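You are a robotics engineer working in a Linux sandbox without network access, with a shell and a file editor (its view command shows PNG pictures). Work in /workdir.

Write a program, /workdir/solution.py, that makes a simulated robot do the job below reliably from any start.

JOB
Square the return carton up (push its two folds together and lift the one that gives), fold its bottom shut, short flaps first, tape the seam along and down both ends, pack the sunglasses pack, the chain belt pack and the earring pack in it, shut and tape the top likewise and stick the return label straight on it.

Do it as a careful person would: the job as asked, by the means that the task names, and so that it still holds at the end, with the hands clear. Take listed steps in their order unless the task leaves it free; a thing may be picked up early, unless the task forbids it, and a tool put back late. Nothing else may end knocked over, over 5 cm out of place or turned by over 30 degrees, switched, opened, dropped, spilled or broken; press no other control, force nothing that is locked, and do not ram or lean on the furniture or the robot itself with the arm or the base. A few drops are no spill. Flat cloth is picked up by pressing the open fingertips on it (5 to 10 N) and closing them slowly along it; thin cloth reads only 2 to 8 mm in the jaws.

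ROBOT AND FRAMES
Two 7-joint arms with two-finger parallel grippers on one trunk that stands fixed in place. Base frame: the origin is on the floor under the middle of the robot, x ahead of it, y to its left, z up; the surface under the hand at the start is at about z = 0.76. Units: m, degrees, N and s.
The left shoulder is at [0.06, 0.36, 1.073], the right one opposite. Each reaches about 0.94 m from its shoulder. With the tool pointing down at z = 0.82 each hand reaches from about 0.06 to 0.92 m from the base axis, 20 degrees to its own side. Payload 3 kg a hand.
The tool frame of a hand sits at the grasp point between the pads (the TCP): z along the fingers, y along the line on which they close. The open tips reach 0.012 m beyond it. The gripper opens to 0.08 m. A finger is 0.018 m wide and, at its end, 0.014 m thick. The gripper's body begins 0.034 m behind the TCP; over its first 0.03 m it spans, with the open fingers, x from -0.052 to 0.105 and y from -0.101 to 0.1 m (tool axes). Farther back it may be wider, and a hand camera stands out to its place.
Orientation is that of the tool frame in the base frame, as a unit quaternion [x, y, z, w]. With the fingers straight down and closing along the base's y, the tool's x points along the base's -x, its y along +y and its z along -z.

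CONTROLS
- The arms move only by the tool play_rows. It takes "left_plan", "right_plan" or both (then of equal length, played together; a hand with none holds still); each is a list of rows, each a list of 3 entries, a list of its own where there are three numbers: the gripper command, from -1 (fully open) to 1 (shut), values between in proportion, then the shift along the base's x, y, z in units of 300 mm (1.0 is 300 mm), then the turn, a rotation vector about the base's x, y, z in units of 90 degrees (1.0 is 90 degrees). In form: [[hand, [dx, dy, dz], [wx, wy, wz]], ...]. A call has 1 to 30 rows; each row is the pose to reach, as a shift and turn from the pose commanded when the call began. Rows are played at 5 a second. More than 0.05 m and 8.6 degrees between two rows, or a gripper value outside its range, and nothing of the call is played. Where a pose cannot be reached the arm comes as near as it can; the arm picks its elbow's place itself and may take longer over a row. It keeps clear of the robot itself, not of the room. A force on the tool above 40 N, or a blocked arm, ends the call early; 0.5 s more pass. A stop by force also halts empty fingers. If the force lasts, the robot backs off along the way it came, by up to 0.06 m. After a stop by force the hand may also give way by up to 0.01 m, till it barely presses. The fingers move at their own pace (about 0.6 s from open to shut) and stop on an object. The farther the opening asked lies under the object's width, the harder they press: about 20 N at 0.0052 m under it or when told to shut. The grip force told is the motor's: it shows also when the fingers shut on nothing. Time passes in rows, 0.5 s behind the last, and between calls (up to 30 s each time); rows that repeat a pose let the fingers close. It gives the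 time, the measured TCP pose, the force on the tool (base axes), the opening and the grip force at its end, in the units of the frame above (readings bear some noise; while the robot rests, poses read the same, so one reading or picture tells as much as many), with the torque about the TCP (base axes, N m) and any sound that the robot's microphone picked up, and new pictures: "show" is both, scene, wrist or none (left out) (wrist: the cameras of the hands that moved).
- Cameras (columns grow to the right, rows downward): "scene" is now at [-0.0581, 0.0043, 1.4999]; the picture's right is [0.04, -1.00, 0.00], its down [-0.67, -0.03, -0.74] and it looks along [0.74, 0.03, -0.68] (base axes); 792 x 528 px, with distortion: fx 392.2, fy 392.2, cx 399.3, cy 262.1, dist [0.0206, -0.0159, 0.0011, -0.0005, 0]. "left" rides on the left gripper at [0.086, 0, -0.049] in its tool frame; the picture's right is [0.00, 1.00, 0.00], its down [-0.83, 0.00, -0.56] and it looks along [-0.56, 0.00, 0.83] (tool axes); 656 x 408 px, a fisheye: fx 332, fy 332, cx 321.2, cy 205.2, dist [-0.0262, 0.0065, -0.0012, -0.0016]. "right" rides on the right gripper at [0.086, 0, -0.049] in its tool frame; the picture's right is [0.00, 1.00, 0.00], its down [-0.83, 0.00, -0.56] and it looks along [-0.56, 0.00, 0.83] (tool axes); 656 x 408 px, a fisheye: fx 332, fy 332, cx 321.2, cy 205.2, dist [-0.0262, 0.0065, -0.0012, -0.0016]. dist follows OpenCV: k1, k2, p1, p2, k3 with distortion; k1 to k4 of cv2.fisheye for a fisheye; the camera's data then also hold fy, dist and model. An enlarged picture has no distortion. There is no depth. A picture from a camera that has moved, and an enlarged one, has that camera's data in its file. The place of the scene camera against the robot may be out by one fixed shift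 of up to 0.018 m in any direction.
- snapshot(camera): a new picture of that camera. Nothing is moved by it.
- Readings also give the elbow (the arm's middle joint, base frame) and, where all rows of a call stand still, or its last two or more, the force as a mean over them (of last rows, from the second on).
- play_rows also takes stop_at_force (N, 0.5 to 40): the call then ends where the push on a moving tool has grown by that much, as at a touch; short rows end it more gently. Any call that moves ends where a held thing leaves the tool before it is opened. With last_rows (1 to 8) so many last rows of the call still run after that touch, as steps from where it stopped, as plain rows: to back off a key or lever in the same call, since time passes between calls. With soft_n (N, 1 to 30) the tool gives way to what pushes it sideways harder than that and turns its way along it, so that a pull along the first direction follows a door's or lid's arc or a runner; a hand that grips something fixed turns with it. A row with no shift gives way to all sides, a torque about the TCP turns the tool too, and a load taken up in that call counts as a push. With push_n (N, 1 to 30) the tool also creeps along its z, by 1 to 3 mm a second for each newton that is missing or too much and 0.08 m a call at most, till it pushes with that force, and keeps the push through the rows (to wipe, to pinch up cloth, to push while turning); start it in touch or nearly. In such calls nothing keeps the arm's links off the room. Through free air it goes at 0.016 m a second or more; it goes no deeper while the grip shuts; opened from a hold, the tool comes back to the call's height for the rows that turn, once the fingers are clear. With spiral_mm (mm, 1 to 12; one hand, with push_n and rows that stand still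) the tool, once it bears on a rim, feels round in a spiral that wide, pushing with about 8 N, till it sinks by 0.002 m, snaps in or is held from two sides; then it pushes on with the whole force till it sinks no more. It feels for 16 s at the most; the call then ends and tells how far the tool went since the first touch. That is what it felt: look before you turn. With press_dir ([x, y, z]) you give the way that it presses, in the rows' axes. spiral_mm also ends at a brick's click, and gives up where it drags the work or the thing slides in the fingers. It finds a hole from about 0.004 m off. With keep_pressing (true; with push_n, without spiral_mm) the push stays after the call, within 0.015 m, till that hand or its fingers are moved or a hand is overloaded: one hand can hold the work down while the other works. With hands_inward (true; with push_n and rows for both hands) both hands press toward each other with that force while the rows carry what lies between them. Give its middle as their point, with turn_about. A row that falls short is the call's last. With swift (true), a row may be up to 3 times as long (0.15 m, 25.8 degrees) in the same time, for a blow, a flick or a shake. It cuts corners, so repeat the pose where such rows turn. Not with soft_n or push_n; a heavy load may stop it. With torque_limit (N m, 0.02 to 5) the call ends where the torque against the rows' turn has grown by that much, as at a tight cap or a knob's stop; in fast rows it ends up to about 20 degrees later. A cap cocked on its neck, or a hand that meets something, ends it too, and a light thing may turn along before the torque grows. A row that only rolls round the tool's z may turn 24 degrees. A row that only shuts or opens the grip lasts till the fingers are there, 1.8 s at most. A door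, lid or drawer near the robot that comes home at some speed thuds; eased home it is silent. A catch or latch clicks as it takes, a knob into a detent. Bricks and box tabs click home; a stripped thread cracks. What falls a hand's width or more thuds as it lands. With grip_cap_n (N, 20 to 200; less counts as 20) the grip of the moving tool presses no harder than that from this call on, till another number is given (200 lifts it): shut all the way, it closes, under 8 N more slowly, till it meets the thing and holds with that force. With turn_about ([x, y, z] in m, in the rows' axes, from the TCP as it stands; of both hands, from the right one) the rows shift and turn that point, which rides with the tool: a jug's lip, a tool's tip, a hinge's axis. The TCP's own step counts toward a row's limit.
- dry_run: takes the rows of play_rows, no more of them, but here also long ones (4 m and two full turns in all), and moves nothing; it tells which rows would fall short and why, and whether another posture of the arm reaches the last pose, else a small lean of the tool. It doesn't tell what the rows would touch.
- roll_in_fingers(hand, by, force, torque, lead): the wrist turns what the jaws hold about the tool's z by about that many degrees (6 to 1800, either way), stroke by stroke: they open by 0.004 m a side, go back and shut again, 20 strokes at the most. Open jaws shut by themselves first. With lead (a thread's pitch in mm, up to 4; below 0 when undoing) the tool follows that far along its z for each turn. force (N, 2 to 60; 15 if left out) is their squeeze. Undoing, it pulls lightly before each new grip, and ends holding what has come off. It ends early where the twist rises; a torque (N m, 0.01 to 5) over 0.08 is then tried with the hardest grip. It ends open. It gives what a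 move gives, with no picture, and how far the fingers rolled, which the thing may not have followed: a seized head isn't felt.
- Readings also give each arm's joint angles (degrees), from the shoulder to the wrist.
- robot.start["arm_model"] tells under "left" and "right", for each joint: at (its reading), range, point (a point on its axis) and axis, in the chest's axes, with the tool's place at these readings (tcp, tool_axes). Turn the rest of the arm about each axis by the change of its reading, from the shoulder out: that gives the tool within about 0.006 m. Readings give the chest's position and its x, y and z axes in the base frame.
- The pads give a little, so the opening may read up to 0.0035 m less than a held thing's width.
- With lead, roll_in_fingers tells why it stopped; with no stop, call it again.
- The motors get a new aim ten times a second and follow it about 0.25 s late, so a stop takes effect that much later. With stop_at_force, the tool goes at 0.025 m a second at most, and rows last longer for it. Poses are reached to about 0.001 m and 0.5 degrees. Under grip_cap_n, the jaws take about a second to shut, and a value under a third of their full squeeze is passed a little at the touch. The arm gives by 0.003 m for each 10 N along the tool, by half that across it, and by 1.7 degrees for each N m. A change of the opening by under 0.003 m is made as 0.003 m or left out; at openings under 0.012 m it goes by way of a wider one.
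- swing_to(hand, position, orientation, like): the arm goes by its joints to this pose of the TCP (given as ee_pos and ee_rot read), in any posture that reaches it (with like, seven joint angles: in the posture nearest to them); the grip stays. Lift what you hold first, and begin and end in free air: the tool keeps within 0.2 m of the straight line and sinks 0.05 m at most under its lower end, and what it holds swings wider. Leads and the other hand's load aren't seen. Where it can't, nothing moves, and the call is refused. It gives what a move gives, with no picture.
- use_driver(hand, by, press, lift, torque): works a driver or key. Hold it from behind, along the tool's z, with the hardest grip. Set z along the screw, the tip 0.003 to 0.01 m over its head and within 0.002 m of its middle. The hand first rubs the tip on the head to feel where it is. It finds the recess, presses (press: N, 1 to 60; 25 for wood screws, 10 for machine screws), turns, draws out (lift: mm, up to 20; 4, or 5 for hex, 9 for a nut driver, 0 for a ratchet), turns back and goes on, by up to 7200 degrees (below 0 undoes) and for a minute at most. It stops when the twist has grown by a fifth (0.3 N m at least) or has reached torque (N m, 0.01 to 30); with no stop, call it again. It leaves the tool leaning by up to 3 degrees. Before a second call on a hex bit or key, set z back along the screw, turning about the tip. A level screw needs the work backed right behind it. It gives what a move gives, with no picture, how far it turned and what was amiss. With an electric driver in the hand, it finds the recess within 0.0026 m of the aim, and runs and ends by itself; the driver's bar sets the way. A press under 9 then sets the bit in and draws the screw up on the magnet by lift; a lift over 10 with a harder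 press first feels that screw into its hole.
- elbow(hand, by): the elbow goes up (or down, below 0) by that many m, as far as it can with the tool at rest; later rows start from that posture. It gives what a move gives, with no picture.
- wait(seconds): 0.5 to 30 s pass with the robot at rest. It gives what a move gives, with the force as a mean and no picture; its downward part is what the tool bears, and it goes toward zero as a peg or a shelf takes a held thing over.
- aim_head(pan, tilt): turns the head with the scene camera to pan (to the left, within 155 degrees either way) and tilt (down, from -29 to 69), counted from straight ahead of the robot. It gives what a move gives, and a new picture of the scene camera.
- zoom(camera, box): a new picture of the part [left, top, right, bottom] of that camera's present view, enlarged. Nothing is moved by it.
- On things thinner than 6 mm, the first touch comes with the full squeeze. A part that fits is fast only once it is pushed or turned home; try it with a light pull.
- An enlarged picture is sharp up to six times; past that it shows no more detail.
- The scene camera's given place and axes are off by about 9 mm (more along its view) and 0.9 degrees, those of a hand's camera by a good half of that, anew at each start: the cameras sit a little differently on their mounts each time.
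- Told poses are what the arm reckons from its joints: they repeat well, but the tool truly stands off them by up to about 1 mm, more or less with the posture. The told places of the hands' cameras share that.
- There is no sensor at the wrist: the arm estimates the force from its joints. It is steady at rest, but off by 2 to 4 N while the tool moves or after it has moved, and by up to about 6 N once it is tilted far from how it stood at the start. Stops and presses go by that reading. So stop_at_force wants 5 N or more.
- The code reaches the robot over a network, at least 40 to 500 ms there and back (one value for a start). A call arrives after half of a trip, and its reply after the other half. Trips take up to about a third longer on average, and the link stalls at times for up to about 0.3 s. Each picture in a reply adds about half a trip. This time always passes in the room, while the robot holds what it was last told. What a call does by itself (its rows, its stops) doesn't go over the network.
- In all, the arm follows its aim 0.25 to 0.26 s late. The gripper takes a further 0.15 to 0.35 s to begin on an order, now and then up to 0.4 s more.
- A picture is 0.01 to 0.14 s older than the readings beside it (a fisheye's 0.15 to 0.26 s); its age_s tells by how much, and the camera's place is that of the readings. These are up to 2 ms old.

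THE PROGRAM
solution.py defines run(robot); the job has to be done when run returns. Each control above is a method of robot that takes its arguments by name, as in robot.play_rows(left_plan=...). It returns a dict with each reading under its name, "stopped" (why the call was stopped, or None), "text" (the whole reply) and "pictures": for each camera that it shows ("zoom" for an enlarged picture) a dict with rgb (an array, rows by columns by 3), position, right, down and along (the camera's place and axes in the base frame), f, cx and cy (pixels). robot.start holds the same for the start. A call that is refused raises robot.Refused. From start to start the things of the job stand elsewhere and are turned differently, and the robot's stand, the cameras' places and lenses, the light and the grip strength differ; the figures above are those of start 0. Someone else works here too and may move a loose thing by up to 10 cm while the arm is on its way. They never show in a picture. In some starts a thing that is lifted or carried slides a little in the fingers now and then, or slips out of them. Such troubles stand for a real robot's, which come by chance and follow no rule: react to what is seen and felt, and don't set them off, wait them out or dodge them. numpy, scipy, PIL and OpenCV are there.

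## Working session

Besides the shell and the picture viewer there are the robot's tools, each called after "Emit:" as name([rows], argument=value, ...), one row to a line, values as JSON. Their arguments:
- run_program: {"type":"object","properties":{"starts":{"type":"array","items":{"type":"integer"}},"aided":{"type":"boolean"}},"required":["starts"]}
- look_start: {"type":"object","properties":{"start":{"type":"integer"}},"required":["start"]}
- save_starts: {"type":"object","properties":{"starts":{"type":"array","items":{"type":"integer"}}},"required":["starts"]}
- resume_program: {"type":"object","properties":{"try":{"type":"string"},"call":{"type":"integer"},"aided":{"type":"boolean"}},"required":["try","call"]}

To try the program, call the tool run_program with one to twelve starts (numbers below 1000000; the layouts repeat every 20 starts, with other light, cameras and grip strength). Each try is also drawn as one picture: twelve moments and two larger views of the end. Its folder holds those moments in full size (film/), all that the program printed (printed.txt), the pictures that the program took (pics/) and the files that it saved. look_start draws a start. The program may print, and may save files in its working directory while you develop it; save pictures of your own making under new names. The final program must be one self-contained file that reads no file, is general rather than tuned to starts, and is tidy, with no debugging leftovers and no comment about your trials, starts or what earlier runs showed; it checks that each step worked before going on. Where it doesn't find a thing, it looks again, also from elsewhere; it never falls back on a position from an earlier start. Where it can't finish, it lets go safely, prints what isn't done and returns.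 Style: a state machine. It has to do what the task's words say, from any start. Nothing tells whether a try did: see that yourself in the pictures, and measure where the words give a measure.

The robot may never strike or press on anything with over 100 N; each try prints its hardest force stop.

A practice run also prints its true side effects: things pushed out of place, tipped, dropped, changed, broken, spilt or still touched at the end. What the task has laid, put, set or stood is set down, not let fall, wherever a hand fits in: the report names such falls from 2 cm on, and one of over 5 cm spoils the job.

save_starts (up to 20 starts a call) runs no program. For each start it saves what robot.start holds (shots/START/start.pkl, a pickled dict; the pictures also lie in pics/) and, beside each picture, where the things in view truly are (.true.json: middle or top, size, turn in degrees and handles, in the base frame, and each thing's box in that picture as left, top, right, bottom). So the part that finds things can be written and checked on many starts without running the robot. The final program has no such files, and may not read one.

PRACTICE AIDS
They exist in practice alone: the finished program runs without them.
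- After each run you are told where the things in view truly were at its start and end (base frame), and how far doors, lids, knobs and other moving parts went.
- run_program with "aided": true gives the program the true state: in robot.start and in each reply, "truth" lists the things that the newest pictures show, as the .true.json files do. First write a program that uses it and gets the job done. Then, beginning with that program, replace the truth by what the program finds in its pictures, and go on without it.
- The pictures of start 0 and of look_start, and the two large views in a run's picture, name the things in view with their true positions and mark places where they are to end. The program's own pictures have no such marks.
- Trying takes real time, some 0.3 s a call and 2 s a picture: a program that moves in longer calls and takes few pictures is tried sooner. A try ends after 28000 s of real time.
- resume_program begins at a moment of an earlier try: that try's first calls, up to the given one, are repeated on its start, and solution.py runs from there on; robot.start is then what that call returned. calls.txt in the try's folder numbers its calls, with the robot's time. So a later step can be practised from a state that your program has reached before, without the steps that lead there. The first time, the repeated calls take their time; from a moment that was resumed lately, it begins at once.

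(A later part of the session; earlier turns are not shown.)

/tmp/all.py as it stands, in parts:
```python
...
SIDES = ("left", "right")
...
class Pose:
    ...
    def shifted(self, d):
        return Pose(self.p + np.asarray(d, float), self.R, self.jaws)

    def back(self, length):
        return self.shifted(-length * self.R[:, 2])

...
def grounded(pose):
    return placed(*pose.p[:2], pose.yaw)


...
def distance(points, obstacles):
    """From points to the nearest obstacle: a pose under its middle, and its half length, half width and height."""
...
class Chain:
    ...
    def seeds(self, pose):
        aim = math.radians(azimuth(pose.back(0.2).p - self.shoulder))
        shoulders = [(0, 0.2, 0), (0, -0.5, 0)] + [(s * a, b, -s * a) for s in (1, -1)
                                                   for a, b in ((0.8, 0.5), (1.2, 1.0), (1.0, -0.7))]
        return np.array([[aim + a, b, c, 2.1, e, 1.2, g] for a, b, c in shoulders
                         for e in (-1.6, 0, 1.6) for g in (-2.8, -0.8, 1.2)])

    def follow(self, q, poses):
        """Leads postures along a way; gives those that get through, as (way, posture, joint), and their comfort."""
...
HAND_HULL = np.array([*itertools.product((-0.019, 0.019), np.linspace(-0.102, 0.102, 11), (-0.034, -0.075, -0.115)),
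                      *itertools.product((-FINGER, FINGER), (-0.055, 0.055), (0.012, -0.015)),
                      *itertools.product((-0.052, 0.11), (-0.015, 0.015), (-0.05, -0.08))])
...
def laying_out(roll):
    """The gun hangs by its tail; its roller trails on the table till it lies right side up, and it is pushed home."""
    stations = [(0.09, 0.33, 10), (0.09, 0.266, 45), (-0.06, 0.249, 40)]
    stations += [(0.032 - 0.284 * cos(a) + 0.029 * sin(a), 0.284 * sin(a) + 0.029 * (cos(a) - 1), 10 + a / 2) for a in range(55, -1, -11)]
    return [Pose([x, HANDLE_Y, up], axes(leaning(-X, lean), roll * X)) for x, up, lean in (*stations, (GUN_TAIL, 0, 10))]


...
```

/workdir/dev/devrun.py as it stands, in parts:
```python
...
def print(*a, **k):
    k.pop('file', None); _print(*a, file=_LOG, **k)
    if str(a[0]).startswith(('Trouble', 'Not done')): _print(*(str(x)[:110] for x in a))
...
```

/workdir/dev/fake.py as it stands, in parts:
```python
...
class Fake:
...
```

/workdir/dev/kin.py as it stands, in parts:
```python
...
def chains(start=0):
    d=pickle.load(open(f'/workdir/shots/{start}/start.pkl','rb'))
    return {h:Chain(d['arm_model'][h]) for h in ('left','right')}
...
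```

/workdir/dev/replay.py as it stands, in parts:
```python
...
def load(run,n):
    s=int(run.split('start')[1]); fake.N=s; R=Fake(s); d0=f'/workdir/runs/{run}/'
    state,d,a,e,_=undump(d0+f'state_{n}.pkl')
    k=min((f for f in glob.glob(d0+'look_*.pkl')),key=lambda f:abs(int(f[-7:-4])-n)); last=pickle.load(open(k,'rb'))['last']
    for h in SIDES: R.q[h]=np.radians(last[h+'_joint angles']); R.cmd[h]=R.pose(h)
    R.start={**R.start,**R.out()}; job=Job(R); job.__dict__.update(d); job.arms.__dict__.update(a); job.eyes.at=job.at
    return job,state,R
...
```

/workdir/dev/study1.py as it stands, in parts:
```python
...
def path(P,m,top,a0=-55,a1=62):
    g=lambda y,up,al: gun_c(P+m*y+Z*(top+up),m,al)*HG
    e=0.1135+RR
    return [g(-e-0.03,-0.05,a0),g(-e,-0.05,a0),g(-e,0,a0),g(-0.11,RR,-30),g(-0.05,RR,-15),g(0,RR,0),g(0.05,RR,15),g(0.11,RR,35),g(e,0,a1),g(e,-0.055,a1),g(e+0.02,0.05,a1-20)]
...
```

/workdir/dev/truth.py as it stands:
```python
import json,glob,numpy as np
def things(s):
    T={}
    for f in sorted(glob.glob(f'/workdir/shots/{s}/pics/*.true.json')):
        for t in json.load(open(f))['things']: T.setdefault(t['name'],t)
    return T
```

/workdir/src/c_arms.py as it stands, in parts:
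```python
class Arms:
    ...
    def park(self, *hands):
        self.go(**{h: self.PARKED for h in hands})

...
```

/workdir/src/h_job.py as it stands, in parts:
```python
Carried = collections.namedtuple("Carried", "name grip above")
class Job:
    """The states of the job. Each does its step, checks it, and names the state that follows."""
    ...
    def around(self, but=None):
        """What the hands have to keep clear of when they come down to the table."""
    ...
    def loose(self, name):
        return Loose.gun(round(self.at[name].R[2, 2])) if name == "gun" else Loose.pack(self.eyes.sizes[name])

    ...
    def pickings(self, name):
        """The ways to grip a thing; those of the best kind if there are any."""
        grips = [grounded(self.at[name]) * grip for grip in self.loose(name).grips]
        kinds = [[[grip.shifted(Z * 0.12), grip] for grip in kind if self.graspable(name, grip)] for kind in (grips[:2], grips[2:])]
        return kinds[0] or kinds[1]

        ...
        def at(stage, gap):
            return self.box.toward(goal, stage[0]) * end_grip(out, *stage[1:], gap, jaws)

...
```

```bash
cd /workdir; cat src/e_view.py src/f_shapes.py src/g_eyes.py
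```

```text
class View:
    """One picture, its camera, and the parts of the robot that stand in its way."""

    TONES = np.array([[0.33, 2, 1], [0.33, -2, 1], [0.33, 0, -2]], "f4")

    def __init__(self, picture, camera, arms, error):
        self.camera, self.picture, self.error, self.table = camera, picture, error, None
        self.mount = np.eye(3) if camera == "scene" else arms.pose(camera).R
        self.tones = np.log(cv2.GaussianBlur(picture["rgb"].astype("f4"), (0, 0), 0.7) + 15) @ self.TONES
        self.ridges, self.blocks, self.balls = {}, [], []
        for h in SIDES:
            hand, half, chain = arms.pose(h), arms.opening(h) / 2, arms.chains[h]
            self.blocks += [block([-0.024, -0.106, -0.12], [0.024, 0.106, -0.031], hand),
                            *(block([-0.013, s * (half - 0.002), -0.04], [0.013, s * (half + 0.03), 0.014], hand) for s in (1, -1))]
            links = np.c_[chain.balls(arms.joints(h)[None])[0], chain.RADII + 0.006][1:11]
            self.balls += [*links, *(links[1:] + links[:-1]) / 2]
            if h != camera:
                self.blocks.append(block([-0.056, -0.022, -0.092], [0.117, 0.022, -0.046], hand))

    @property
    def eye(self):
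        return self.picture["position"] + self.mount @ self.error[:3]

    def project(self, points, change=0.0):
        """The pixels of points; with a change, as if the camera's error were so much larger."""
        picture, error = self.picture, self.error + change
        sides = np.array([picture["right"], picture["down"], picture["along"]]).T
        c = (points - (picture["position"] + self.mount @ error[:3])) @ (Rot.from_rotvec(self.mount @ error[3:]).as_matrix() @ sides)
        if self.camera == "scene":
            scale = 1 / np.maximum(c[..., 2], 0.01)
        else:
            radius = np.hypot(c[..., 0], c[..., 1]) + 1e-9
            angle = np.minimum(np.arctan2(radius, c[..., 2]), 1.5)
            scale = angle * np.polyval([*picture["dist"][::-1], 1], angle * angle) / radius
        return picture["f"] * c[..., :2] * scale[..., None] + [picture["cx"], picture["cy"]]

    def scale(self, points):
        """Pixels to the metre at these points."""
        return self.picture["f"] / np.linalg.norm(points - self.eye, axis=-1)

    def across(self, points, tangents):
        along = self.project(points + 0.001 * tangents) - self.project(points)
        return along[:, ::-1] * [1, -1] / (np.linalg.norm(along, axis=1, keepdims=True) + 1e-9)

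    def shows(self, points, blocks):
        """Which points lie in the picture, hidden neither by the robot nor by one of the blocks."""
        pixels, size, eye = self.project(points), np.array(self.tones.shape[1::-1]), self.eye
        good = ((pixels > 4) & (pixels < size - 5)).all(1)
        if self.camera != "scene":
            good &= np.linalg.norm(pixels - size / 2, axis=1) < 0.97 * self.picture["f"]
        rays, balls = points[good] - eye, np.array(self.balls) - [*eye, 0]
        share = np.clip(rays @ balls[:, :3].T / (rays * rays).sum(1, keepdims=True), 0, 1)
        hidden = (np.linalg.norm(share[..., None] * rays[:, None] - balls[:, :3], axis=2) < balls[:, 3]).any(1)
        inverse = np.linalg.inv([*self.blocks, *blocks])
        start, steps = (inverse @ [*eye, 1])[:, None, :3], rays @ inverse[:, :3, :3].transpose(0, 2, 1) + 1e-9
        half = np.maximum(1 - 0.0004 * np.linalg.norm(inverse[:, None, :3, :3], axis=3), 0.1) / np.abs(steps)
        enter, leave = (-start / steps - half).max(2), (-start / steps + half).min(2)
        good[good] = ~hidden & ~((enter < leave) & (enter < 0.999) & (enter > 0)).any(0)
        return good

    def read(self, pixels):
        return cv2.remap(self.tones, pixels.astype("f4").reshape(len(pixels), -1, 2), None, cv2.INTER_LINEAR,
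                         borderMode=cv2.BORDER_REPLICATE).reshape(*pixels.shape[:-1], 3)

    def seek(self, pixels, normals, slack):
        """How far across each edge point the likeliest edge of the picture lies, and how sure that is (0 to 1)."""
        reach = min(40, math.ceil(2.5 * slack.max()) + 2)
        offsets = np.arange(-reach, reach + 1.0)
        lines = pixels[:, None] + offsets[:, None] * normals[:, None]
        profile = np.mean([self.read(lines + k * normals[:, None, ::-1] * [1, -1]) for k in (-3, -1.5, 0, 1.5, 3)], 0)
        slope = np.linalg.norm(profile[:, 2:] - profile[:, :-2], axis=2)
        before, here, after = slope[:, :-2], slope[:, 1:-1], slope[:, 2:]
        places = offsets[2:-2] + np.clip(0.5 * (before - after) / np.minimum(before - 2 * here + after, -1e-6), -0.5, 0.5)
        worth = (here >= np.maximum(before, after)) * here ** 2 / (here ** 2 + 0.13 ** 2) * np.exp(-0.5 * (places / slack[:, None]) ** 2)
        best = np.arange(len(pixels)), worth.argmax(1)
        return places[best], worth[best]

    def ridge(self, slack):
        """For each of eight directions, a map of how strong the edges across it are within so many pixels."""
        size = 2 * round(slack) + 1
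        if not self.ridges:
            smooth = cv2.GaussianBlur(self.tones, (0, 0), 1.0)
            gx, gy = (cv2.Sobel(smooth, -1, *d) / 4 for d in ((1, 0), (0, 1)))
            xx, xy, yy = (cv2.blur((a * b).sum(2), (3, 3)) for a, b in ((gx, gx), (gx, gy), (gy, gy)))
            power = np.maximum([(xx - yy) * cos(a) + 2 * xy * sin(a) - 0.4 * (xx + yy) for a in range(0, 360, 45)], 0)
            self.ridges[1] = (255 * power / (power + 0.006)).astype("u1")
        if size not in self.ridges:
            self.ridges[size] = np.array([cv2.blur(cv2.dilate(r, np.ones((size, size))), (size, size)) for r in self.ridges[1]])
        return self.ridges[size]

    def edginess(self, points, tangents, pixels, slack):
        """How much the picture shows edges that run like these, at the given pixels."""
        ridges, normals = self.ridge(slack * np.median(self.scale(points))), self.across(points, tangents)
        u, v = np.moveaxis(np.clip(pixels + 0.5, 0, np.array(ridges.shape[:0:-1]) - 1).astype(int), -1, 0)
        return ridges[np.round(np.arctan2(normals[:, 1], normals[:, 0]) * 8 / math.pi).astype(int) % 8, v, u] / 255

    def likeness(self, pixels, paints):
        """How well the pixels fit paints."""
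        tones, spreads = np.array([PAINTS[paint] for paint in paints]).transpose(1, 0, 2)
        return np.exp(-(((self.read(pixels) - self.table - tones) / spreads) ** 2).sum(-1) ** 1.5 / 8)


class Shape:
    """A thing made of blocks and discs. Its values are x, y and yaw in its base, and then those that its parts depend on."""

    def __init__(self, parts, values, spreads, base, attitude=Pose(0 * Z)):
        self.parts, self.base, self.attitude = parts, base, attitude
        self.values, self.spreads = np.array(values, float), np.array(spreads, float)
        self.guess = self.values.copy()
        edges, spots = [], []
        for k, (frame, paint, disc) in enumerate(parts(*self.values[3:])):
            half = np.linalg.norm(frame[:3, :3], axis=0)
            if disc:
                edges += [(k, *heading(a) + Z, *heading(a + 90)) for a in np.linspace(0, 360, round(half[0] * 700) + 1)[1:]]
                spots += [(k, paint, *way) for a in range(0, 360, 30) for way in (0.85 * heading(a) + Z, heading(a)) if paint]
                continue
            for axis, a, b in itertools.product(range(3), (-1, 1), (-1, 1)):
                count = round(2.2 * math.sqrt(half[axis] / 0.005)) * (half[axis] > 0.004)
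                edges += [(k, *np.roll([s, a, b], axis), *np.roll(X, axis)) for s in np.linspace(-1, 1, count + 2)[1:-1]]
                if paint and np.delete(half, axis).min() > 0.004:
                    spots += [(k, paint, *np.roll([a, 0.7 * b, s], axis)) for s in (-0.7, 0, 0.7)]
        self.edges, self.paints = np.array(edges), np.array([s[1] for s in spots])
        self.spots = np.array([[s[0], *s[2:]] for s in spots]).reshape(-1, 4)

    @property
    def pose(self):
        return self.base * placed(*self.values[:3], 0) * self.attitude

    def frames(self, change=0.0):
        values = self.values + change
        return matrix(self.base * placed(*values[:3], 0) * self.attitude) @ [part[0] for part in self.parts(*values[3:])]

    def blocks(self):
        discs = [part[2] for part in self.parts(*self.values[3:])]
        return [frame * ([0.75, 0.75, 1, 1] if disc else 1) for frame, disc in zip(self.frames(), discs)]

    def points(self, marks, change=0.0):
        frames = self.frames(change)[marks[:, 0].astype(int)]
        return (frames[:, :3, :3] @ marks[:, 1:4, None])[..., 0] + frames[:, :3, 3]

    def outline(self):
        """Points on the edges, and the directions of the edges there."""
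        points = self.points(self.edges)
        along = self.points(np.c_[self.edges[:, 0], self.edges[:, 1:4] + self.edges[:, 4:]]) - points
        return points, along / np.linalg.norm(along, axis=1, keepdims=True)

    def moved(self, values):
        other = copy.copy(self)
        other.values, other.guess = (np.r_[values, self.values[len(values):]] for _ in range(2))
        return other

    def worth(self, views, blocks, slack, shifts=np.zeros((1, 2))):
        """How well edges and paints fit (each 0 to 1) when the shape is moved by each of the shifts."""
        total, count = np.zeros((2, len(shifts))), np.full((2, 1), 20.0)
        (points, tangents), spots, solid = self.outline(), self.points(self.spots), [*blocks, *self.blocks()]
        shifts = (shifts @ self.base.R.T[:2])[:, None]
        for view in views:
            for kind, marks in enumerate((points, spots)):
                seen = np.flatnonzero(view.shows(marks, solid))
                seen = seen[::1 + len(seen) * len(shifts) // 60000]
                if len(seen):
                    pixels = view.project(marks[seen] + shifts)
                    found = view.likeness(pixels, self.paints[seen]) if kind else view.edginess(points[seen], tangents[seen], pixels, slack)
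                    total[kind] += found.sum(1)
                    count[kind] += len(seen)
        return total / count

    def sought(self, views, blocks, middles, turns, step):
        """The shape at its few likeliest places in the squares round the middles, turned by one of the turns."""
        shifts = np.array(list(itertools.product(np.arange(-TILE / 2, TILE / 2, step), repeat=2)))
        trials = [self.moved([*middle, self.values[2] + a]) for middle in middles for a in turns]
        places = np.concatenate([trial.values[:3] + shifts @ np.eye(2, 3) for trial in trials])
        worth = np.concatenate([trial.worth(views, blocks, 0.7 * step, shifts).prod(0) for trial in trials])
        best = []
        for _ in range(3 + len(middles) // 3):
            best.append(self.moved(places[worth.argmax()]))
            worth[(np.abs(places - best[-1].values[:3]) < (0.012, 0.012, 14)).all(1)] = -1
        return best


def fit(shapes, views, blocks, slacks, calibrate=False):
    """Moves shapes, and with calibrate the cameras too, till their edges lie on those in the pictures.
    Gives how sure the edges are on the whole."""
    cameras = {view.camera: view.error for view in views if calibrate}
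    unknowns = [*((s.values, s.guess, s.spreads) for s in shapes), *((e, 0 * e, MOUNTS[c]) for c, e in cameras.items())]
    ends = np.cumsum([0] + [len(u[0]) for u in unknowns])
    spreads = np.concatenate([u[2] for u in unknowns])
    for slack in slacks:
        normal, pull = np.eye(ends[-1]), np.concatenate([(guess - values) / spread for values, guess, spread in unknowns])
        solid, sureness = [*blocks, *(b for shape in shapes for b in shape.blocks())], []
        for k, shape in enumerate(shapes):
            points, tangents = shape.outline()
            nudged = np.array([shape.points(shape.edges, 0.01 * change) for change in np.diag(shape.spreads)])
            for view in views:
                good = view.shows(points, solid)
                if good.sum() < 4:
                    continue
                pixels, normals, scale = view.project(points[good]), view.across(points[good], tangents[good]), view.scale(points[good])
                offsets, worth = view.seek(pixels, normals, np.hypot(0.7, slack * scale))
                J = np.zeros((ends[-1], good.sum()))
                J[ends[k]:ends[k + 1]] = 100 * ((view.project(nudged[:, good]) - pixels) * normals).sum(2)
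                if calibrate:
                    first = ends[len(shapes) + list(cameras).index(view.camera)]
                    J[first:first + 6] = [100 * ((view.project(points[good], 0.01 * change) - pixels) * normals).sum(1)
                                          for change in np.diag(MOUNTS[view.camera])]
                weights = worth / (1 + (0.0015 * scale) ** 2 + (0.5 * slack * scale) ** 2)
                normal += (J * weights) @ J.T
                pull += J @ (weights * offsets)
                sureness += list(worth)
        step = spreads * np.linalg.solve(normal, pull)
        for (values, _, _), first, last in zip(unknowns, ends, ends[1:]):
            values += step[first:last]
    return sum(sureness) / (len(sureness) + 20)


def best(candidates, views, blocks):
    """Fits each candidate; gives how well the best one fits by its edges and paints (0 to 1), and that one."""
    def fitted(shape, slacks):
        shape = shape.moved(shape.values)
        edges = fit([shape], views, blocks, slacks)
        return math.sqrt(edges * shape.worth(views, blocks, 0.001)[1, 0]), shape

    found = max((fitted(shape, (0.006, 0.004, 0.002, 0.001)) for shape in candidates), key=lambda f: f[0])
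    return max(found, fitted(found[1], (0.004, 0.003, 0.002, 0.0015, 0.001)), key=lambda f: f[0])


# Paints: brightness, redness and yellowness against the table's, and how widely each varies.
PAINTS = {"card": ((-0.15, 0.16, 0.37), (0.7, 0.1, 0.18)), "paper": ((0.3, -0.25, -0.4), (0.35, 0.13, 0.25)),
          "feeder": ((-0.7, -0.2, -0.45), (0.5, 0.13, 0.2)), "handle": ((-0.5, -0.58, -1.0), (0.5, 0.3, 0.45)),
          "tape": ((0.05, 0.33, 0.9), (0.4, 0.18, 0.4)), "sunglasses": ((-1.0, -0.08, -0.2), (0.5, 0.11, 0.18)),
          "chain belt": ((-0.45, 0.95, 0.95), (0.5, 0.28, 0.4)), "earring": ((-0.1, 0.32, -0.14), (0.45, 0.15, 0.16))}
# How well a shape has to fit: where it was expected, elsewhere, and so that no further search is made.
FAIR, SURE, PLAIN = 0.32, 0.41, 0.48
TILE = 0.23
MOUNTS = {"scene": np.array([0.015] * 3 + [0.016] * 3), **dict.fromkeys(SIDES, np.array([0.005] * 3 + [0.009] * 3))}


def flat_parts():
    parts = []
    for start, end, low, high, short in ((-0.19, -0.03, 0.0052, 0.0108, 1), (-0.03, 0.19, 0.011, 0.011, 0),
                                         (-0.19, 0.03, 0.00175, 0.00175, 0), (0.03, 0.19, 0.0022, 0.0078, 1)):
        sheet = Pose([(start + end) / 2, 0, (low + high) / 2], turn(Y, -math.degrees((high - low) / (end - start))))
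        half, crease = (end - start) / 2, WALL / 2 - CARD * short
        parts.append((block([-half, -crease, -CARD / 2], [half, crease, CARD / 2], sheet), "card", False))
        parts += [(block([SLOT - half, s * crease, -CARD / 2], [half - SLOT, s * (crease + FLAP), CARD / 2], sheet), "card", False)
                  for s in (1, -1)]
    return parts


def carton_parts(rim, skew, *angles):
    """Walls and upper flaps; skew shifts the long walls against each other, and the angles go by the order of OUTS."""
    parts, shear = [], matrix(Pose(0 * Z, np.eye(3) + np.outer(X, Y) * sin(skew)))
    for out, angle in zip(OUTS, angles):
        flap = Flap(out, rim)
        half, wall = flap.span / 2, Pose(flap.hinge, axes(Z, out))
        parts += [block([-CARD / 2, -half - CARD / 2, -rim + CARD * 2 * (not flap.long)], [CARD / 2, half + CARD / 2, 0], wall),
                  flap.leaf(angle)]
    return [(shear @ part, "card", False) for part in parts]


def pack_parts(name, size):
    return [(block(np.multiply(size, [-0.5, -0.5, 0]), np.multiply(size, [0.5, 0.5, 1])), name, False)]


def paper_parts():
    return [(block([-LABEL[0] / 2, -LABEL[1] / 2, -0.0002], [LABEL[0] / 2, LABEL[1] / 2, 0]), "paper", False)]


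def label_parts():
    return [*paper_parts(), (block([-0.024, -0.0587, -FEEDER], [0.082, 0.0587, -0.0008]), "feeder", False)]


def gun_parts():
    def disc(middle, radius, top):
        return block(middle - [radius, radius, 0.024], middle + [radius, radius, top])

    return [(block([-0.152, -0.0275, -0.012], [-0.024, -0.007, 0.0147]), "handle", False),
            (disc(ROLL, 0.0542, 0.0252), "tape", True), (disc(ROLL, 0.0364, 0.0256), None, True),
            (disc(ROLLER, 0.0114, 0.0273), None, True)]


class Eyes:
    """Finds the things by fitting their shapes into the pictures of all three cameras."""

    TABLETOP = np.array(list(itertools.product(np.linspace(0.45, 0.8, 20), np.linspace(-0.65, 0.4, 55), [TABLE])))
    TILES = np.array(list(itertools.product(0.42 + TILE * np.arange(3), -0.68 + TILE * np.arange(6))))

    def __init__(self, arms):
        self.arms, self.scene = arms, arms.robot.start["pictures"]["scene"]
        self.errors, self.tables = {camera: np.zeros(6) for camera in MOUNTS}, {}
        self.at, self.sizes = {}, dict(PACKS)
        self.rim, self.skew, self.angles = RIM["bottom"], 0.0, np.zeros(4)

    def glance(self, *hands):
        return [self.view(self.arms.call("snapshot", camera=h)["pictures"][h], h) for h in hands]

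    def take(self, middle, half, hands=SIDES):
        """New pictures: that of the scene camera, enlarged to so far round the middle, and those of the hands."""
        scene = self.scene
        *sideways, depth = np.array([scene["right"], scene["down"], scene["along"]]) @ (middle - scene["position"])
        corners = (sideways + np.outer([-half, half], [1, 0.75])) * scene["f"] / depth + [scene["cx"], scene["cy"]]
        box = np.clip(corners, 0, scene["rgb"].shape[1::-1]).astype(int).ravel().tolist()
        return [self.view(self.arms.call("zoom", camera="scene", box=box)["pictures"]["zoom"], "scene"), *self.glance(*hands)]

    def view(self, picture, camera):
        view = View(picture, camera, self.arms, self.errors[camera])
        bare = self.TABLETOP[view.shows(self.TABLETOP, self.blocks())]
        if len(bare) > 120 or camera not in self.tables:
            self.tables[camera] = np.median(view.read(view.project(bare)), 0)
        view.table = self.tables[camera]
        return view

    def shape(self, name, pose=None):
        """The shape of a thing as it was last known, or at a pose."""
        pose = pose or self.at[name]
        values, spreads = [*pose.p[:2], pose.yaw], [0.01, 0.01, 6]
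        if name == "carton":
            parts, closing = functools.partial(carton_parts, self.rim), self.angles[2:].min()
            values += [self.skew, *self.angles]
            spreads += [2, *(0.01 if closing > fixed else 5 for fixed in (20, 20, 80, 80))]
        elif name in PACKS:
            parts = functools.partial(pack_parts, name, self.sizes[name])
        else:
            parts = {"flat carton": flat_parts, "gun": gun_parts, "label": label_parts}[name]
        return Shape(parts, values, spreads, Pose(Z * pose.p[2]), Pose(0 * Z, turn(Z, -pose.yaw) @ pose.R))

    def blocks(self, *but):
        return [part for name in self.at if name not in but for part in self.shape(name).blocks()]

    def accept(self, name, shape):
        self.at[name] = shape.pose
        if name == "carton":
            self.skew, self.angles = shape.values[3], shape.values[4:]

    def nearby(self, name, views):
        """How well a thing fits at the best place near its last one, and its shape there."""
        shape, blocks = self.shape(name), self.blocks(name)
        turns = np.linspace(-13.5, 13.5, 7) if "carton" in name else range(-48, 49, 8)
        return best([shape, *shape.sought(views, blocks, [shape.values[:2]], turns, 0.005)], views, blocks)

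    def locate(self, name, views, flaps=()):
        """Finds a thing near its last place, and these flaps of the carton at any angle. Gives how well it fits, or 0."""
        merit, shape = self.nearby(name, views)
        if flaps:
            was = self.angles
            self.angles = np.array([self.flap(k, shape, views) if k in flaps else was[k] for k in range(4)], float)
            if self.angles[2:].min() > 20:
                self.angles[:2] = SHUT
            merit, shape = self.nearby(name, views)
        if merit < (FAIR if shape.pose.near(self.at[name], 0.02, 8) else SURE):
            return 0
        self.accept(name, shape)
        return merit

    def look(self, name, flaps=()):
        middle = self.at[name].p + Z * self.rim * 0.7 * (name == "carton")
        return self.locate(name, self.take(middle, 0.26 if "carton" in name else 0.21), flaps)

    def flap(self, k, carton, views):
        """The angle at which a flap fits best."""
        blocks = [*self.blocks("carton"), *carton.blocks()[::2], *(carton.blocks()[1::2][j] for j in range(4) if j // 2 != k // 2)]
        leaf = Shape(lambda angle: [(Flap(OUTS[k], self.rim).leaf(angle), "card", False)], [0] * 4, [1] * 4, carton.pose)
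        return max(range(-75, 91, 3), key=lambda angle: leaf.moved([0, 0, 0, angle]).worth(views, blocks, 0.002)[0, 0]
                   + 0.06 * (abs(angle - self.angles[k]) < 12))

    def anywhere(self, name, views, rest, turns):
        """How well a thing fits at the best place on the whole table, lying like rest but for one of the turns, and its shape there."""
        blocks = self.blocks(name)
        return best(self.shape(name, rest.shifted(Z * TABLE)).sought(views, blocks, self.TILES, turns, 0.008), views, blocks)

    def recover(self, name, views):
        """Searches the whole table for a thing that may have fallen on any of its sides. True if it is found."""
        found = []
        for size in itertools.permutations(PACKS[name]) if name in PACKS else [None]:
            if size and size[0] < size[1]:
                continue
            self.sizes[name] = size
            for rest in GUN_RESTS if name == "gun" else [Pose(self.at[name].p * Z - Z * TABLE)]:
                found.append((*self.anywhere(name, views, rest, range(0, 180 if size or name == "carton" else 360, 10)), size))
        merit, shape, self.sizes[name] = max(found, key=lambda f: f[0])
        if merit > SURE:
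            self.accept(name, shape)
        return merit > SURE

    def calibrate(self, views):
        """Fits the errors of the cameras' mounts together with the places of all things known."""
        shapes = {name: self.shape(name) for name in self.at}
        things = list(shapes.values())
        fit(things, [view for view in views if view.camera != "scene"], [], (0.008, 0.006, 0.004, 0.003, 0.002, 0.002), True)
        points, tangents = map(np.concatenate, zip(*(thing.outline() for thing in things)))
        for scene in (view for view in views if view.camera == "scene"):
            seen = scene.shows(points, self.blocks())
            changes = [np.r_[a * np.array(self.scene["right"]) + b * np.array(self.scene["down"]), 0, 0, 0]
                       for a, b in itertools.product(np.arange(-0.072, 0.073, 0.004), repeat=2)]
            pixels = np.array([scene.project(points[seen], change) for change in changes])
            scene.error += changes[scene.edginess(points[seen], tangents[seen], pixels, 0.003).sum(1).argmax()]
            fit(things, views, [], (0.006, 0.004, 0.003, 0.002, 0.0015, 0.001, 0.001, 0.001), True)
        self.at.update({name: shape.pose for name, shape in shapes.items()})

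    def in_hand(self):
        """Whether the tape gun lies in the right hand as it was gripped."""
        jaws = Pose(0 * Z, axes(Y, X))
        gun = Shape(gun_parts, [0, 0, 0], [0.006, 0.006, 4], self.arms.pose("right") * jaws, jaws.inv() * GUN_GRIP.inv())
        merit, gun = best([gun], self.take(gun.pose * (ROLLER / 2), 0.16, ["right"]), self.blocks("gun"))
        return merit > 0.25 and np.linalg.norm(gun.values[:2]) < 0.011 and abs(gun.values[2]) < 7

    def taped(self, spots, views):
        """For each spot of the carton's seam, whether its colour differs from that of the card beside it."""
        points = self.at["carton"] * (np.array(spots)[:, None, None] + np.multiply.outer([[0.014, 0.034], [-0.014, -0.034]], Y))
        contrasts = []
        for view in views:
            seen = view.shows(points.reshape(-1, 3), self.blocks()).reshape(-1, 2, 2).all(2)
            change = np.diff(view.read(view.project(points))[..., 1:], axis=2)[:, :, 0]
            contrasts.append(np.linalg.norm(change, axis=2) * seen)
        return np.max(contrasts, 0).min(1) > 0.14

    def inside(self, name, views):
        """At which end of the carton a pack's paint shows (1 left, 0 middle, -1 right); None if too little of it does."""
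        grid = np.array(list(itertools.product(np.arange(-0.1, 0.101, 0.004), np.arange(-0.072, 0.073, 0.004), [0.035])))
        points = self.at["carton"] * grid
        painted = max((view.shows(points, self.shape("carton").blocks()) & (view.likeness(view.project(points)[:, None], [name])[:, 0] > 0.4)
                       for view in views), key=np.sum)
        if painted.sum() * 0.004 ** 2 > 0.25 * PACKS[name][0] * PACKS[name][1]:
            return int(np.clip(round(np.median(grid[painted, 0]) / 0.07), -1, 1))

    def paper(self, place, views):
        """The label's x, y and yaw in the frame of the place where it is expected; None if it doesn't lie flat near there."""
        shape, blocks = Shape(paper_parts, [0, 0, 0], [0.01, 0.01, 6], place), self.blocks("label")
        merit, shape = best([shape, *shape.sought(views, blocks, [(0, 0)], (-16, -8, 0, 8, 16), 0.005)], views, blocks)
        return shape.values if merit > SURE else None
```

```bash
cd /workdir; cat dev/fake.py; cat dev/devrun.py; cat dev/mk.sh; ls runs/060_start25 | head -50; ls dev
```

```text
"""kinematic dry run of the whole job on a layout"""
import sys,pickle,os,time
sys.path.insert(0,'/workdir/dev')
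from truth import things
os.chdir('/tmp')
exec(compile(''.join(open('/workdir/src/'+f).read() for f in sorted(os.listdir('/workdir/src'))),'/tmp/all.py','exec'))
LOW=int(os.environ.get('LOW',12))
class Fake:
    class Refused(Exception): pass
    def __init__(s,n):
        s.start=pickle.load(open(f'/workdir/shots/{n}/start.pkl','rb')); s.r=dict(s.start); s.r['text']=''
        s.C={h:Chain(s.start['arm_model'][h],np.array([0,0,1.073])) for h in SIDES}
        s.q={h:np.radians(s.start[h+'_joint angles']) for h in SIDES}; s.t=0; s.low=(99,''); s.n=0; s.cmd={}
        s.out()
        for h in SIDES: s.cmd[h]=s.pose(h)
        s.start={**s.start,**s.r}
    def pose(s,h):
        p,R=s.C[h].forward(s.q[h][None])[:2]; return Pose(p[0],R[0])
    def out(s):
        s.r=dict(s.r); s.n+=1
        for h in SIDES:
            P=s.pose(h); s.r[h+'_ee_pos']=P.p; s.r[h+'_ee_rot']=Rot.from_matrix(P.R).as_quat(); s.r[h+'_joint angles']=np.degrees(s.q[h]); s.r[h+'_gripper_force']=20
        s.r['time']=s.t
        return s.r
    def check(s):
        for h in SIDES:
            c=s.C[h].comfort(s.q[h][None])[0]; s.low=min(s.low,(c.min(),h[0]+'J64stb'[c.argmin()]))
        b=[s.C[h].balls(s.q[h][None]) for h in SIDES]
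        s.low=min(s.low,(500*s.C['left'].room(*b,slice(2,None),slice(2,None))[0]-5,'arms'))
    def wait(s,seconds): return s.out()
    def play_rows(s,left_plan=None,right_plan=None,**k):
        plans={h:p for h,p in zip(SIDES,(left_plan,right_plan)) if p}; c0=dict(s.cmd)
        for i in range(len(next(iter(plans.values())))):
            for h,p in plans.items():
                s.cmd[h]=Pose(c0[h].p+0.3*np.array(p[i][1]),Rot.from_rotvec(np.array(p[i][2])*math.pi/2).as_matrix()@c0[h].R)
                s.q[h]=s.C[h].solve(s.q[h][None],s.cmd[h],3)[0][0]
            s.check(); s.t+=0.2
        s.t+=0.9
        return s.out()
    def swing_to(s,hand,position,orientation,like):
        s.t+=1.5+np.abs(np.radians(like)-s.q[hand]).max()/0.9
        s.q[hand]=np.radians(like); s.cmd[hand]=s.pose(hand); return s.out()
class Sh:
    def __init__(s,pose): s.pose=pose
class Eyes:
    def __init__(s,arms): s.T=things(N%20); s.at={}; s.sizes=dict(PACKS); s.rim=RIM['bottom']; s.skew=0; s.angles=np.zeros(4); s.strips=0; s.rng=np.random.default_rng(N); s.moved=set(); s.arms=arms
    def glance(s,*h): return []
    def take(s,*a): return []
    def calibrate(s,v): pass
    def accept(s,name,shape): s.at[name]=shape.pose
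    def look(s,name,flaps=()):
        if N>=20 and name not in s.moved and s.rng.random()<.3:
            s.moved.add(name); s.at[name]=s.at[name].shifted(heading(s.rng.uniform(0,360))*s.rng.uniform(.03,float(os.environ.get('MOVE',.06))))
        return 1
    def locate(s,*a): return 1
    def nearby(s,*a): return (s.rim<.15,None)
    def in_hand(s): s.strips+=1; return True
    def taped(s,spots,v): return np.array([1]*5+[s.strips%2==0]*2,bool)
    def inside(s,name,v): return JOB.slot
    def paper(s,*a): return np.zeros(3)
    def anywhere(s,name,*a):
        if name=='flat carton': c=s.T['return carton']; b=placed(*(np.array(c['centre'])+0.08*heading(c['yaw']))[:2],c['yaw'])
        elif name=='gun': g=s.T.get('blue tape gun') or dict(centre=s.at['flat carton'].p+[0.06,-0.31,0],yaw=12); b=placed(*g['centre'][:2],g['yaw'],TABLE+GUN_HEIGHT)
        elif name=='label': p=s.T['return label']; b=placed(*p['centre'][:2],p['yaw']+90,TABLE+FEEDER)
        else: p=s.T[name+' pack']; b=placed(*p['centre'][:2],p['yaw']+90)
        return 1,Sh(b)
_route=Arms.route; _unload=Job.unload
def unload(self,h):
    if 'carton' in self.at: self.slot=int(round((self.box.inv()*self.arms.aim[h].p)[0]/.07))
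    _unload(self,h)
Job.unload=unload
def one(n):
    global N,JOB; N=n; R=Fake(n%20); job=JOB=Job(R); state='survey'; o=[]; misses=[]; seq=[]
    def route(self,h,posture):
        r=_route(self,h,posture); misses.append(r[0]); return r
    Arms.route=route; t0=time.time()
    while state and len(seq)<80:
        R.low=(99,''); s0=state; misses.clear(); seq.append(state)
        try: state=getattr(job,state)()
        except Trouble as e:
            import traceback; o.append(f'{s0}.{job.end[0]} FAIL {e} '+'>'.join(f'{f.name}:{f.lineno}' for f in traceback.extract_tb(e.__traceback__)[1:4]))
            if sum('FAIL' in k for k in o)>1: break
            job.interrupted,state=job.interrupted if state=='review' else state,'review'
        if R.low[0]<LOW or min(misses,default=0)<-0.01: o.append(f'{s0}.{job.end[0]} '+(f'{R.low[0]:.0f}{R.low[1]}' if R.low[0]<LOW else '')+(f' m{min(misses)*100:.0f}' if min(misses,default=0)<-0.01 else ''))
    if os.environ.get('SAY'): o.append(' '.join(seq))
    if os.environ.get('ONLY'): o=[k for k in o if 'FAIL' in k or k.startswith(tuple(os.environ['ONLY'].split()))]
    return f'{n:2d} t={R.t:.0f} n={R.n} s={len(seq)} cpu={time.time()-t0:.0f} '+' | '.join(o)
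if __name__=='__main__':
    import multiprocessing as mp
    with mp.Pool(2) as p:
        for l in p.imap(one,[int(a) for a in sys.argv[1:]] or range(20)): print(l,flush=True)


import pickle, time as _time, traceback
_T0 = _time.time()
_LOG = open('log.txt', 'w', buffering=1); _print = print; _JOINTS = open('joints.txt', 'w', buffering=1)
def print(*a, **k):
    k.pop('file', None); _print(*a, file=_LOG, **k)
    if str(a[0]).startswith(('Trouble', 'Not done')): _print(*(str(x)[:110] for x in a))
TRUTH, NEW, HOOK = {}, {}, {}
def short(T):
    d = {k.replace(' flap','').replace('bottom','b').replace('top','t').replace(' wall','W').replace('left','L').replace('right','R').replace('front','F').replace('back','B').replace(' ',''): t['now'] for k, t in T.items() if 'now' in t}
    return ' '.join(f'{k}={d[k]:.0f}' for k in sorted(d) if abs(d[k]) > 2.5 and k not in ('BW', 'RW') and (k == 'LW' or k[1] == JOB.end[0]))
def versus(name, pose):
    key = {'flat carton': 'return carton', 'carton': 'return carton', 'gun': 'blue tape gun', 'label': 'return label'}.get(name, name + ' pack')
    if key not in NEW: return ''
    c = NEW[key]; P = np.array(c['centre']); yaw = c['yaw'] + 90 * (name in PACKS or name == 'label'); extra = f" tilt {c['tilt']}" * bool(c['tilt'] and name != 'carton')
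    if name == 'flat carton': P = P + 0.08 * heading(yaw)
    if name == 'carton':
        s = 1 if heading(yaw + 90) @ (pose.p - P) > 0 else -1
        P = P + 0.08175 * heading(yaw + s * TRUTH.get('left wall', {'now': 90})['now']); extra = ' ' + short(NEW)
    return f"err {np.round((pose.p - P)[:2] * 1000, 1)} {wrap(pose.yaw - yaw, 180):.1f}{extra}"
class Counted:
    def __init__(self, robot, n): self.r, self.n, self.start, self.Refused = robot, n, robot.start, robot.Refused
    def __getattr__(self, k):
        def f(**kw):
            self.n += 1
            try: r = getattr(self.r, k)(**kw)
            except self.Refused as e: self.n -= 1; print('   refused', k, str(e)[:80]); raise
            if k in ('play_rows', 'swing_to'): NEW.clear()
            new = {t['name'].replace('return carton ', ''): t for t in r.get('truth') or []}
            if k in ('zoom', 'snapshot'): NEW.update(new); TRUTH.update(new)
            if 'time' in r: _print(self.n, k, r['time'], *(f"| {h[0]} {np.round(r[h + '_ee_pos'], 3)} F{r[h + '_ft_force']} o{r[h + '_opening'] * 1000:.1f}/{r[h + '_gripper_force']:.0f} q{r[h + '_joint angles']}" for h in SIDES), r.get('heard') or '', file=_JOINTS)
            if r.get('stopped'): print('   ! stopped', self.n, k, str(r['stopped'])[:150])
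            if k in ('zoom', 'snapshot'): pickle.dump(({a: b for a, b in {**JOB.arms.last, **r}.items() if a not in ('pictures', 'text')}, {c: {a: b for a, b in p.items() if a != 'rgb'} for c, p in r['pictures'].items()}), open(f'shot_{self.n:03d}.pkl', 'wb'))
            return r
        return f
def spy(cls, name, say):
    old = getattr(cls, name)
    def new(self, *a, **k):
        was = dict(JOB.at); t = _time.process_time(); r = old(self, *a, **k)
        print(f'    {JOB.arms.robot.n} {name}', say(self, r, was, *a), *[f'cpu {_time.process_time() - t:.0f}'] * (_time.process_time() - t > 5)); return r
    setattr(cls, name, new)
_nearby = Eyes.nearby
def nearby(self, name, views):
    self.seen = _nearby(self, name, views); return self.seen
Eyes.nearby = nearby
def say_locate(E, r, was, name, *a):
    m, s = E.__dict__.pop('seen'); p = s.pose
    return (f"{name} {m:.2f}{'' if r else ' NO'} {np.round(p.p[:2], 3)} {p.yaw:.0f} off {np.round((p.p - was[name].p)[:2] * 1000)} {wrap(p.yaw - was[name].yaw):.0f} "
            + (f'{np.round(s.values[3:]).astype(int)} ' if name == 'carton' else '') + versus(name, p))
spy(Eyes, 'locate', say_locate)
spy(Eyes, 'anywhere', lambda E, r, was, name, *a: f"{name} {r[0]:.2f} {np.round(r[1].pose.p, 3)} {r[1].pose.yaw:.0f} {versus(name, r[1].pose)}")
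spy(Eyes, 'calibrate', lambda E, r, was, *a: ' '.join(f'{n[:4]} {versus(n, p)}' for n, p in E.at.items()))
for _n in ('in_hand', 'taped', 'inside', 'paper', 'recover'): spy(Eyes, _n, lambda E, r, was, *a: f"{np.round(r * 1, 4) if r is not None else r} {E.__dict__.pop('said', '')}")
_best = best
def best(*a):
    r = _best(*a); JOB.eyes.said = f'{r[0]:.2f} {np.round(r[1].values[:3], 3)}'; return r
def dump(job, state, n):
    d = {k: v for k, v in job.__dict__.items() if k not in ('arms', 'eyes')}
    a = {k: job.arms.__dict__[k] for k in ('aim', 'load', 'obstacles')}
    e = {k: v for k, v in job.eyes.__dict__.items() if k not in ('arms', 'scene', 'seen')}
    class P(pickle.Pickler):
        def persistent_id(self, o): return ('Pose', o.__dict__) if isinstance(o, Pose) else ('Carried', tuple(o)) if isinstance(o, Carried) else None
    with open(f'state_{n}.pkl', 'wb') as f: P(f).dump((state, d, a, e, job.arms.robot.start0))
def undump(path):
    class U(pickle.Unpickler):
        def persistent_load(self, pid):
            if pid[0] == 'Carried': return Carried(*pid[1])
            o = object.__new__(Pose); o.__dict__.update(pid[1]); return o
    return U(open(path, 'rb')).load()
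STATES = 'survey review give_up make_room square check_square align turn_round flip check_flip fold_short fold_long spread hold_shut run_gun check_gun fetch_gun check_tape pack peel stick smooth check_label'.split()
def logged(state):
    old = getattr(Job, state)
    def new(job):
        R = job.arms.robot
        if FIRST: return FIRST.pop()
        print(f"== {state} call {R.n} t={job.arms.last['time']} rt={_time.time() - _T0:.0f}"); dump(job, state, R.n)
        if state in STOP.split() and R.n > R.n0: return None
        try: return HOOK.get(state, old)(job)
        except (Trouble, R.Refused) as e: print('   at', '>'.join(f'{f.name}:{f.lineno}' for f in traceback.extract_tb(e.__traceback__)[1:5])); raise
        except Exception as e: traceback.print_exc(limit=-4, file=_LOG); _print('FAILED in', state, repr(e)[:150])
    setattr(Job, state, new)
for _n in STATES: logged(_n)
_run, _init, FIRST = run, Job.__init__, []
def run(robot):
    n, saved = 0, None
    if RESUME:
        state, *saved, start0 = undump(RESUME); n = int(RESUME.split('_')[-1][:-4]); FIRST.append(START or state)
    else:
        scene = robot.start['pictures']['scene']
        start0 = {**{k: robot.start[k] for k in ('arm_model', 'chest position')}, 'pictures': {'scene': {**scene, 'rgb': np.zeros((*scene['rgb'].shape[:2], 0))}}}
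    R = Counted(robot, n); R.n0 = n; R.start0 = start0; R.start = {**robot.start, **start0}
    def init(job, robot):
        global JOB
        JOB = job; _init(job, robot)
        if saved:
            job.__dict__.update(saved[0]); job.arms.__dict__.update(saved[1]); job.eyes.__dict__.update(saved[2]); job.at = job.eyes.at
    Job.__init__ = init
    _run(R)
    print('== END', JOB.todo, f"call {R.n} t={JOB.arms.last['time']} rt={_time.time() - _T0:.0f}")
#!/bin/bash
# mk.sh RESUME_PKL STOP [START] [extra.py]
cd /workdir
{ cat src/*.py dev/devrun.py
echo "RESUME='$1'; STOP='$2'; START='$3'"; [ -n "$4" ] && cat $4; } > solution.py
python3 -m py_compile solution.py
calls.txt
film
film.png
joints.txt
log.txt
pics
printed.txt
see_147_hang0.png
see_150_hang1.png
see_152_hang2.png
see_154_hang3.png
see_156_hang4.png
see_158_hang5.png
see_161_hang7.png
see_164_hang9.png
see_169_laid.png
see_197_fetched.png
see_213_fetched.png
see_229_fetched.png
see_245_fetched.png
see_261_fetched.png
shot_127.pkl
shot_128.pkl
shot_129.pkl
shot_138.pkl
shot_139.pkl
shot_140.pkl
shot_147.pkl
shot_150.pkl
shot_152.pkl
shot_154.pkl
shot_156.pkl
shot_158.pkl
shot_161.pkl
shot_164.pkl
shot_169.pkl
shot_174.pkl
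shot_177.pkl
shot_179.pkl
shot_180.pkl
shot_181.pkl
shot_182.pkl
shot_183.pkl
shot_184.pkl
shot_187.pkl
shot_188.pkl
shot_189.pkl
shot_194.pkl
shot_195.pkl
shot_196.pkl
base.py
cal.pkl
cam.py
chain.py
data.py
dbg.py
devrun.py
devrun_old.py
e1.py
e10.py
e11.py
e12.py
e13.py
e14.py
e15.py
e2.py
e3.py
e4.py
e5.py
e6.py
e7.py
e8.py
e9.py
ex.py
fake.py
kin.py
last.sh
lib0.py
log.sh
mk.sh
mont.py
part.py
per.py
replay.py
study1.py
study10.py
study11.py
study12.py
study13.py
study14.py
study15.py
study16.py
study17.py
study18.py
study19.py
study2.py
study20.py
study21.py
study3.py
study4.py
study5.py
study6.py
study7.py
study8.py
study9.py
sub.py
t_looks.py
t_survey.py
truth.py
truth_eyes.py
```

```bash
cd /workdir; ls runs/060_start25/state*; dev/log.sh runs/060_start25 170 | head -40; cat dev/log.sh
```

```text
runs/060_start25/state_116.pkl
runs/060_start25/state_181.pkl
runs/060_start25/state_184.pkl
runs/060_start25/state_197.pkl
runs/060_start25/state_200.pkl
runs/060_start25/state_213.pkl
runs/060_start25/state_216.pkl
runs/060_start25/state_229.pkl
runs/060_start25/state_232.pkl
runs/060_start25/state_245.pkl
runs/060_start25/state_248.pkl
#!/bin/bash
cut -c1-${2:-170} /workdir/runs/$1/log.txtcut: /workdir/runs/runs/060_start25/log.txt: No such file or directory
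```

```bash
cd /workdir; dev/log.sh 060_start25 170 | head -40; cat > dev/off.py <<'EOF'
"""offline job from a state pickle on the kinematic fake"""
import sys,os,pickle
sys.path.insert(0,'/workdir/dev')
import fake
from fake import *
def undump(path):
    class U(pickle.Unpickler):
        def persistent_load(self, pid):
            if pid[0] == 'Carried': return Carried(*pid[1])
            o = object.__new__(Pose); o.__dict__.update(pid[1]); return o
    return U(open(path, 'rb')).load()
def job_at(path,n):
    fake.N=n; R=Fake(n%20); job=fake.JOB=Job(R)
    state,d,a,e,s0=undump(path)
    job.__dict__.update(d); job.arms.obstacles=a['obstacles']; job.eyes.__dict__.update(e); job.at=job.eyes.at
    return job,R
EOF
cat > /tmp/t1.py <<'EOF'
import sys; sys.path.insert(0,'/workdir/dev')
from off import *
job,R=job_at('/workdir/runs/060_start25/state_184.pkl',5)
arms=job.arms; arms.park(*SIDES)
print(job.at['gun'].p,job.at['gun'].yaw,job.at['gun'].R[2,2],job.gun_home.p,job.gun_home.yaw)
up=-1
for g in job.loose('gun').grips:
    g=grounded(job.at['gun'])*g
    print(np.round(g.p,3),np.round(g.R[:,2],2),np.linalg.norm(g.back(.21).p-arms.chains['right'].shoulder),distance(g*HAND_HULL,job.around('gun')).min())
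ch=arms.chains['right']
for way in job.pickings('gun'):
    roll=np.sign(way[1].R[:,0]@job.at['gun'].R[:,0])*up
    lay=[job.gun_home*p for p in laying_out(roll)]
    for nm,w in (('pick',[*way,way[1].shifted(Z*.33)]),('lay',lay),('all',[*way,way[1].shifted(Z*.33),*lay])):
        tr,worst=ch.follow(ch.seeds(w[0]),w)
        print(roll,nm,len(worst),np.round(worst[worst.min(1).argmax()]) if len(worst) else None)
EOF
OMP_NUM_THREADS=1 python3 /tmp/t1.py
```

```text
== run_gun call 116 t=254.9 rt=7
    129 locate gun 0.55 [ 0.61  -0.505] 7 off [-1. -1.] -0 err [-1.5 -0.2] 0.1
    140 locate gun 0.54 [ 0.611 -0.504] 7 off [1. 0.] -0 err [-1.5 -1. ] 0.0
ease 4.765467655969275 2
   hang0 ([0.519, -0.516, 0.984], 6.0, 72) 0.022 [-0.6, 0.0, -3.0]
   hang1 ([0.64, -0.526, 0.984], 157.0, 72) 0.022 [0.8, 0.7, -4.5]
   hang2 ([0.714, -0.557, 0.92], -22.0, 105) 0.022 [0.0, 2.1, -4.4]
   hang3 ([0.589, -0.504, 0.909], -22.0, 111) 0.022 [1.1, 1.8, 1.7]
   hang4 ([0.572, -0.497, 0.896], -22.0, 125) 0.022 [1.1, -0.4, 0.3]
   hang5 ([0.549, -0.487, 0.882], -23.0, 135) 0.022 [-1.0, 1.1, 0.1]
   hang7 ([0.513, -0.472, 0.84], -23.0, 157) 0.022 [-1.4, -0.2, -1.0]
   hang9 ([0.495, -0.465, 0.789], -23.0, 179) 0.022 [1.4, 0.6, 1.1]
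   laid ([0.604, -0.509, 0.787], -23.0, 176) 0.05 [0.1, 1.9, -0.4]
    181 anywhere gun 0.28 [ 0.601 -0.509  0.789] -41  cpu 18
    181 anywhere gun 0.44 [ 0.606 -0.504  0.786] -24  cpu 16
    181 anywhere gun 0.22 [ 0.6  -0.48  0.81] -23  cpu 16
    181 anywhere gun 0.24 [ 0.917 -0.691  0.805] 90  cpu 16
    181 recover 1 0.24 [ 0.917 -0.691 90.083] cpu 66
    181 locate gun 0.44 [ 0.606 -0.504] -24 off [ 0. -0.] -0 
== check_gun call 181 t=360.9 rt=252
    184 locate gun 0.44 [ 0.607 -0.494] -25 off [ 1. 10.] -1 
== fetch_gun call 184 t=360.9 rt=300
    189 locate gun 0.35 [ 0.609 -0.491] -26 off [1. 3.] -1 err [ 1.6 -3. ] -0.3 tilt 175
    196 locate gun 0.34 [ 0.518 -0.49 ] -25 off [-0.  1.] 1 err [ 1.2 -2.2] -0.5 tilt 176
   fetched ([0.517, -0.488, 0.787], -25.0, 176) 0.044 [-0.9, 0.2, -0.8]
== check_gun call 197 t=406.4 rt=331
    200 locate gun 0.34 [ 0.518 -0.49 ] -25 off [-0.  0.] 0 err [ 1.2 -2.2] -0.4 tilt 176
== fetch_gun call 200 t=406.4 rt=335
    205 locate gun 0.36 [ 0.519 -0.49 ] -25 off [ 1. -0.] 0 err [ 1.9 -2.3] -0.2 tilt 176
    212 locate gun 0.35 [ 0.519 -0.49 ] -25 off [ 0. -0.] -0 err [ 2.  -2.4] -0.2 tilt 176
   fetched ([0.517, -0.488, 0.787], -25.0, 176) 0.053 [0.3, -0.6, -0.4]
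== check_gun call 213 t=420.2 rt=359
    216 locate gun 0.35 [ 0.519 -0.49 ] -25 off [ 0. -0.] -0 err [ 2.1 -2.5] -0.2 tilt 176
== fetch_gun call 216 t=420.2 rt=363
    221 locate gun 0.35 [ 0.519 -0.49 ] -25 off [-0.  0.] -0 err [ 2.  -2.4] -0.3 tilt 176
    228 locate gun 0.34 [ 0.519 -0.49 ] -25 off [-0.  0.] 0 err [ 1.9 -2. ] -0.1 tilt 176
   fetched ([0.516, -0.488, 0.787], -25.0, 176) 0.053 [0.0, -0.4, -2.2]
== check_gun call 229 t=433.2 rt=386
    232 locate gun 0.35 [ 0.519 -0.49 ] -25 off [-0. -0.] -0 err [ 2.8 -2.4] -0.2 tilt 176
== fetch_gun call 232 t=433.2 rt=390
[ 0.60747106 -0.49420652  0.786     ] -25.163122913838258 -0.9999999999999997 [ 0.61059123 -0.50417108  0.789     ] 7.099105734345709
[ 0.495 -0.422  0.789] [ 0.16 -0.07 -0.98] 0.41243323312648783 0.021852702955902206
[ 0.495 -0.422  0.789] [-0.16  0.07 -0.98] 0.48108497780614046 0.039150038485691915
[ 0.495 -0.422  0.789] [ 0.52 -0.24 -0.82] 0.34529667372692563 0.020107542337577222
[ 0.495 -0.422  0.789] [-0.52  0.24 -0.82] 0.5673154992802213 0.05148625595552041
-1.0 pick 25 [26. 40. 60. 60. 60. 60.]
-1.0 lay 51 [14. 39. 60. 60. 60. 33.]
-1.0 all 22 [ 7. -2. 60. 60. 60. 60.]
1.0 pick 54 [37. 53. 60. 60. 60. 60.]
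1.0 lay 15 [14. 36. 60. 60. 60. 60.]
1.0 all 0 None
```

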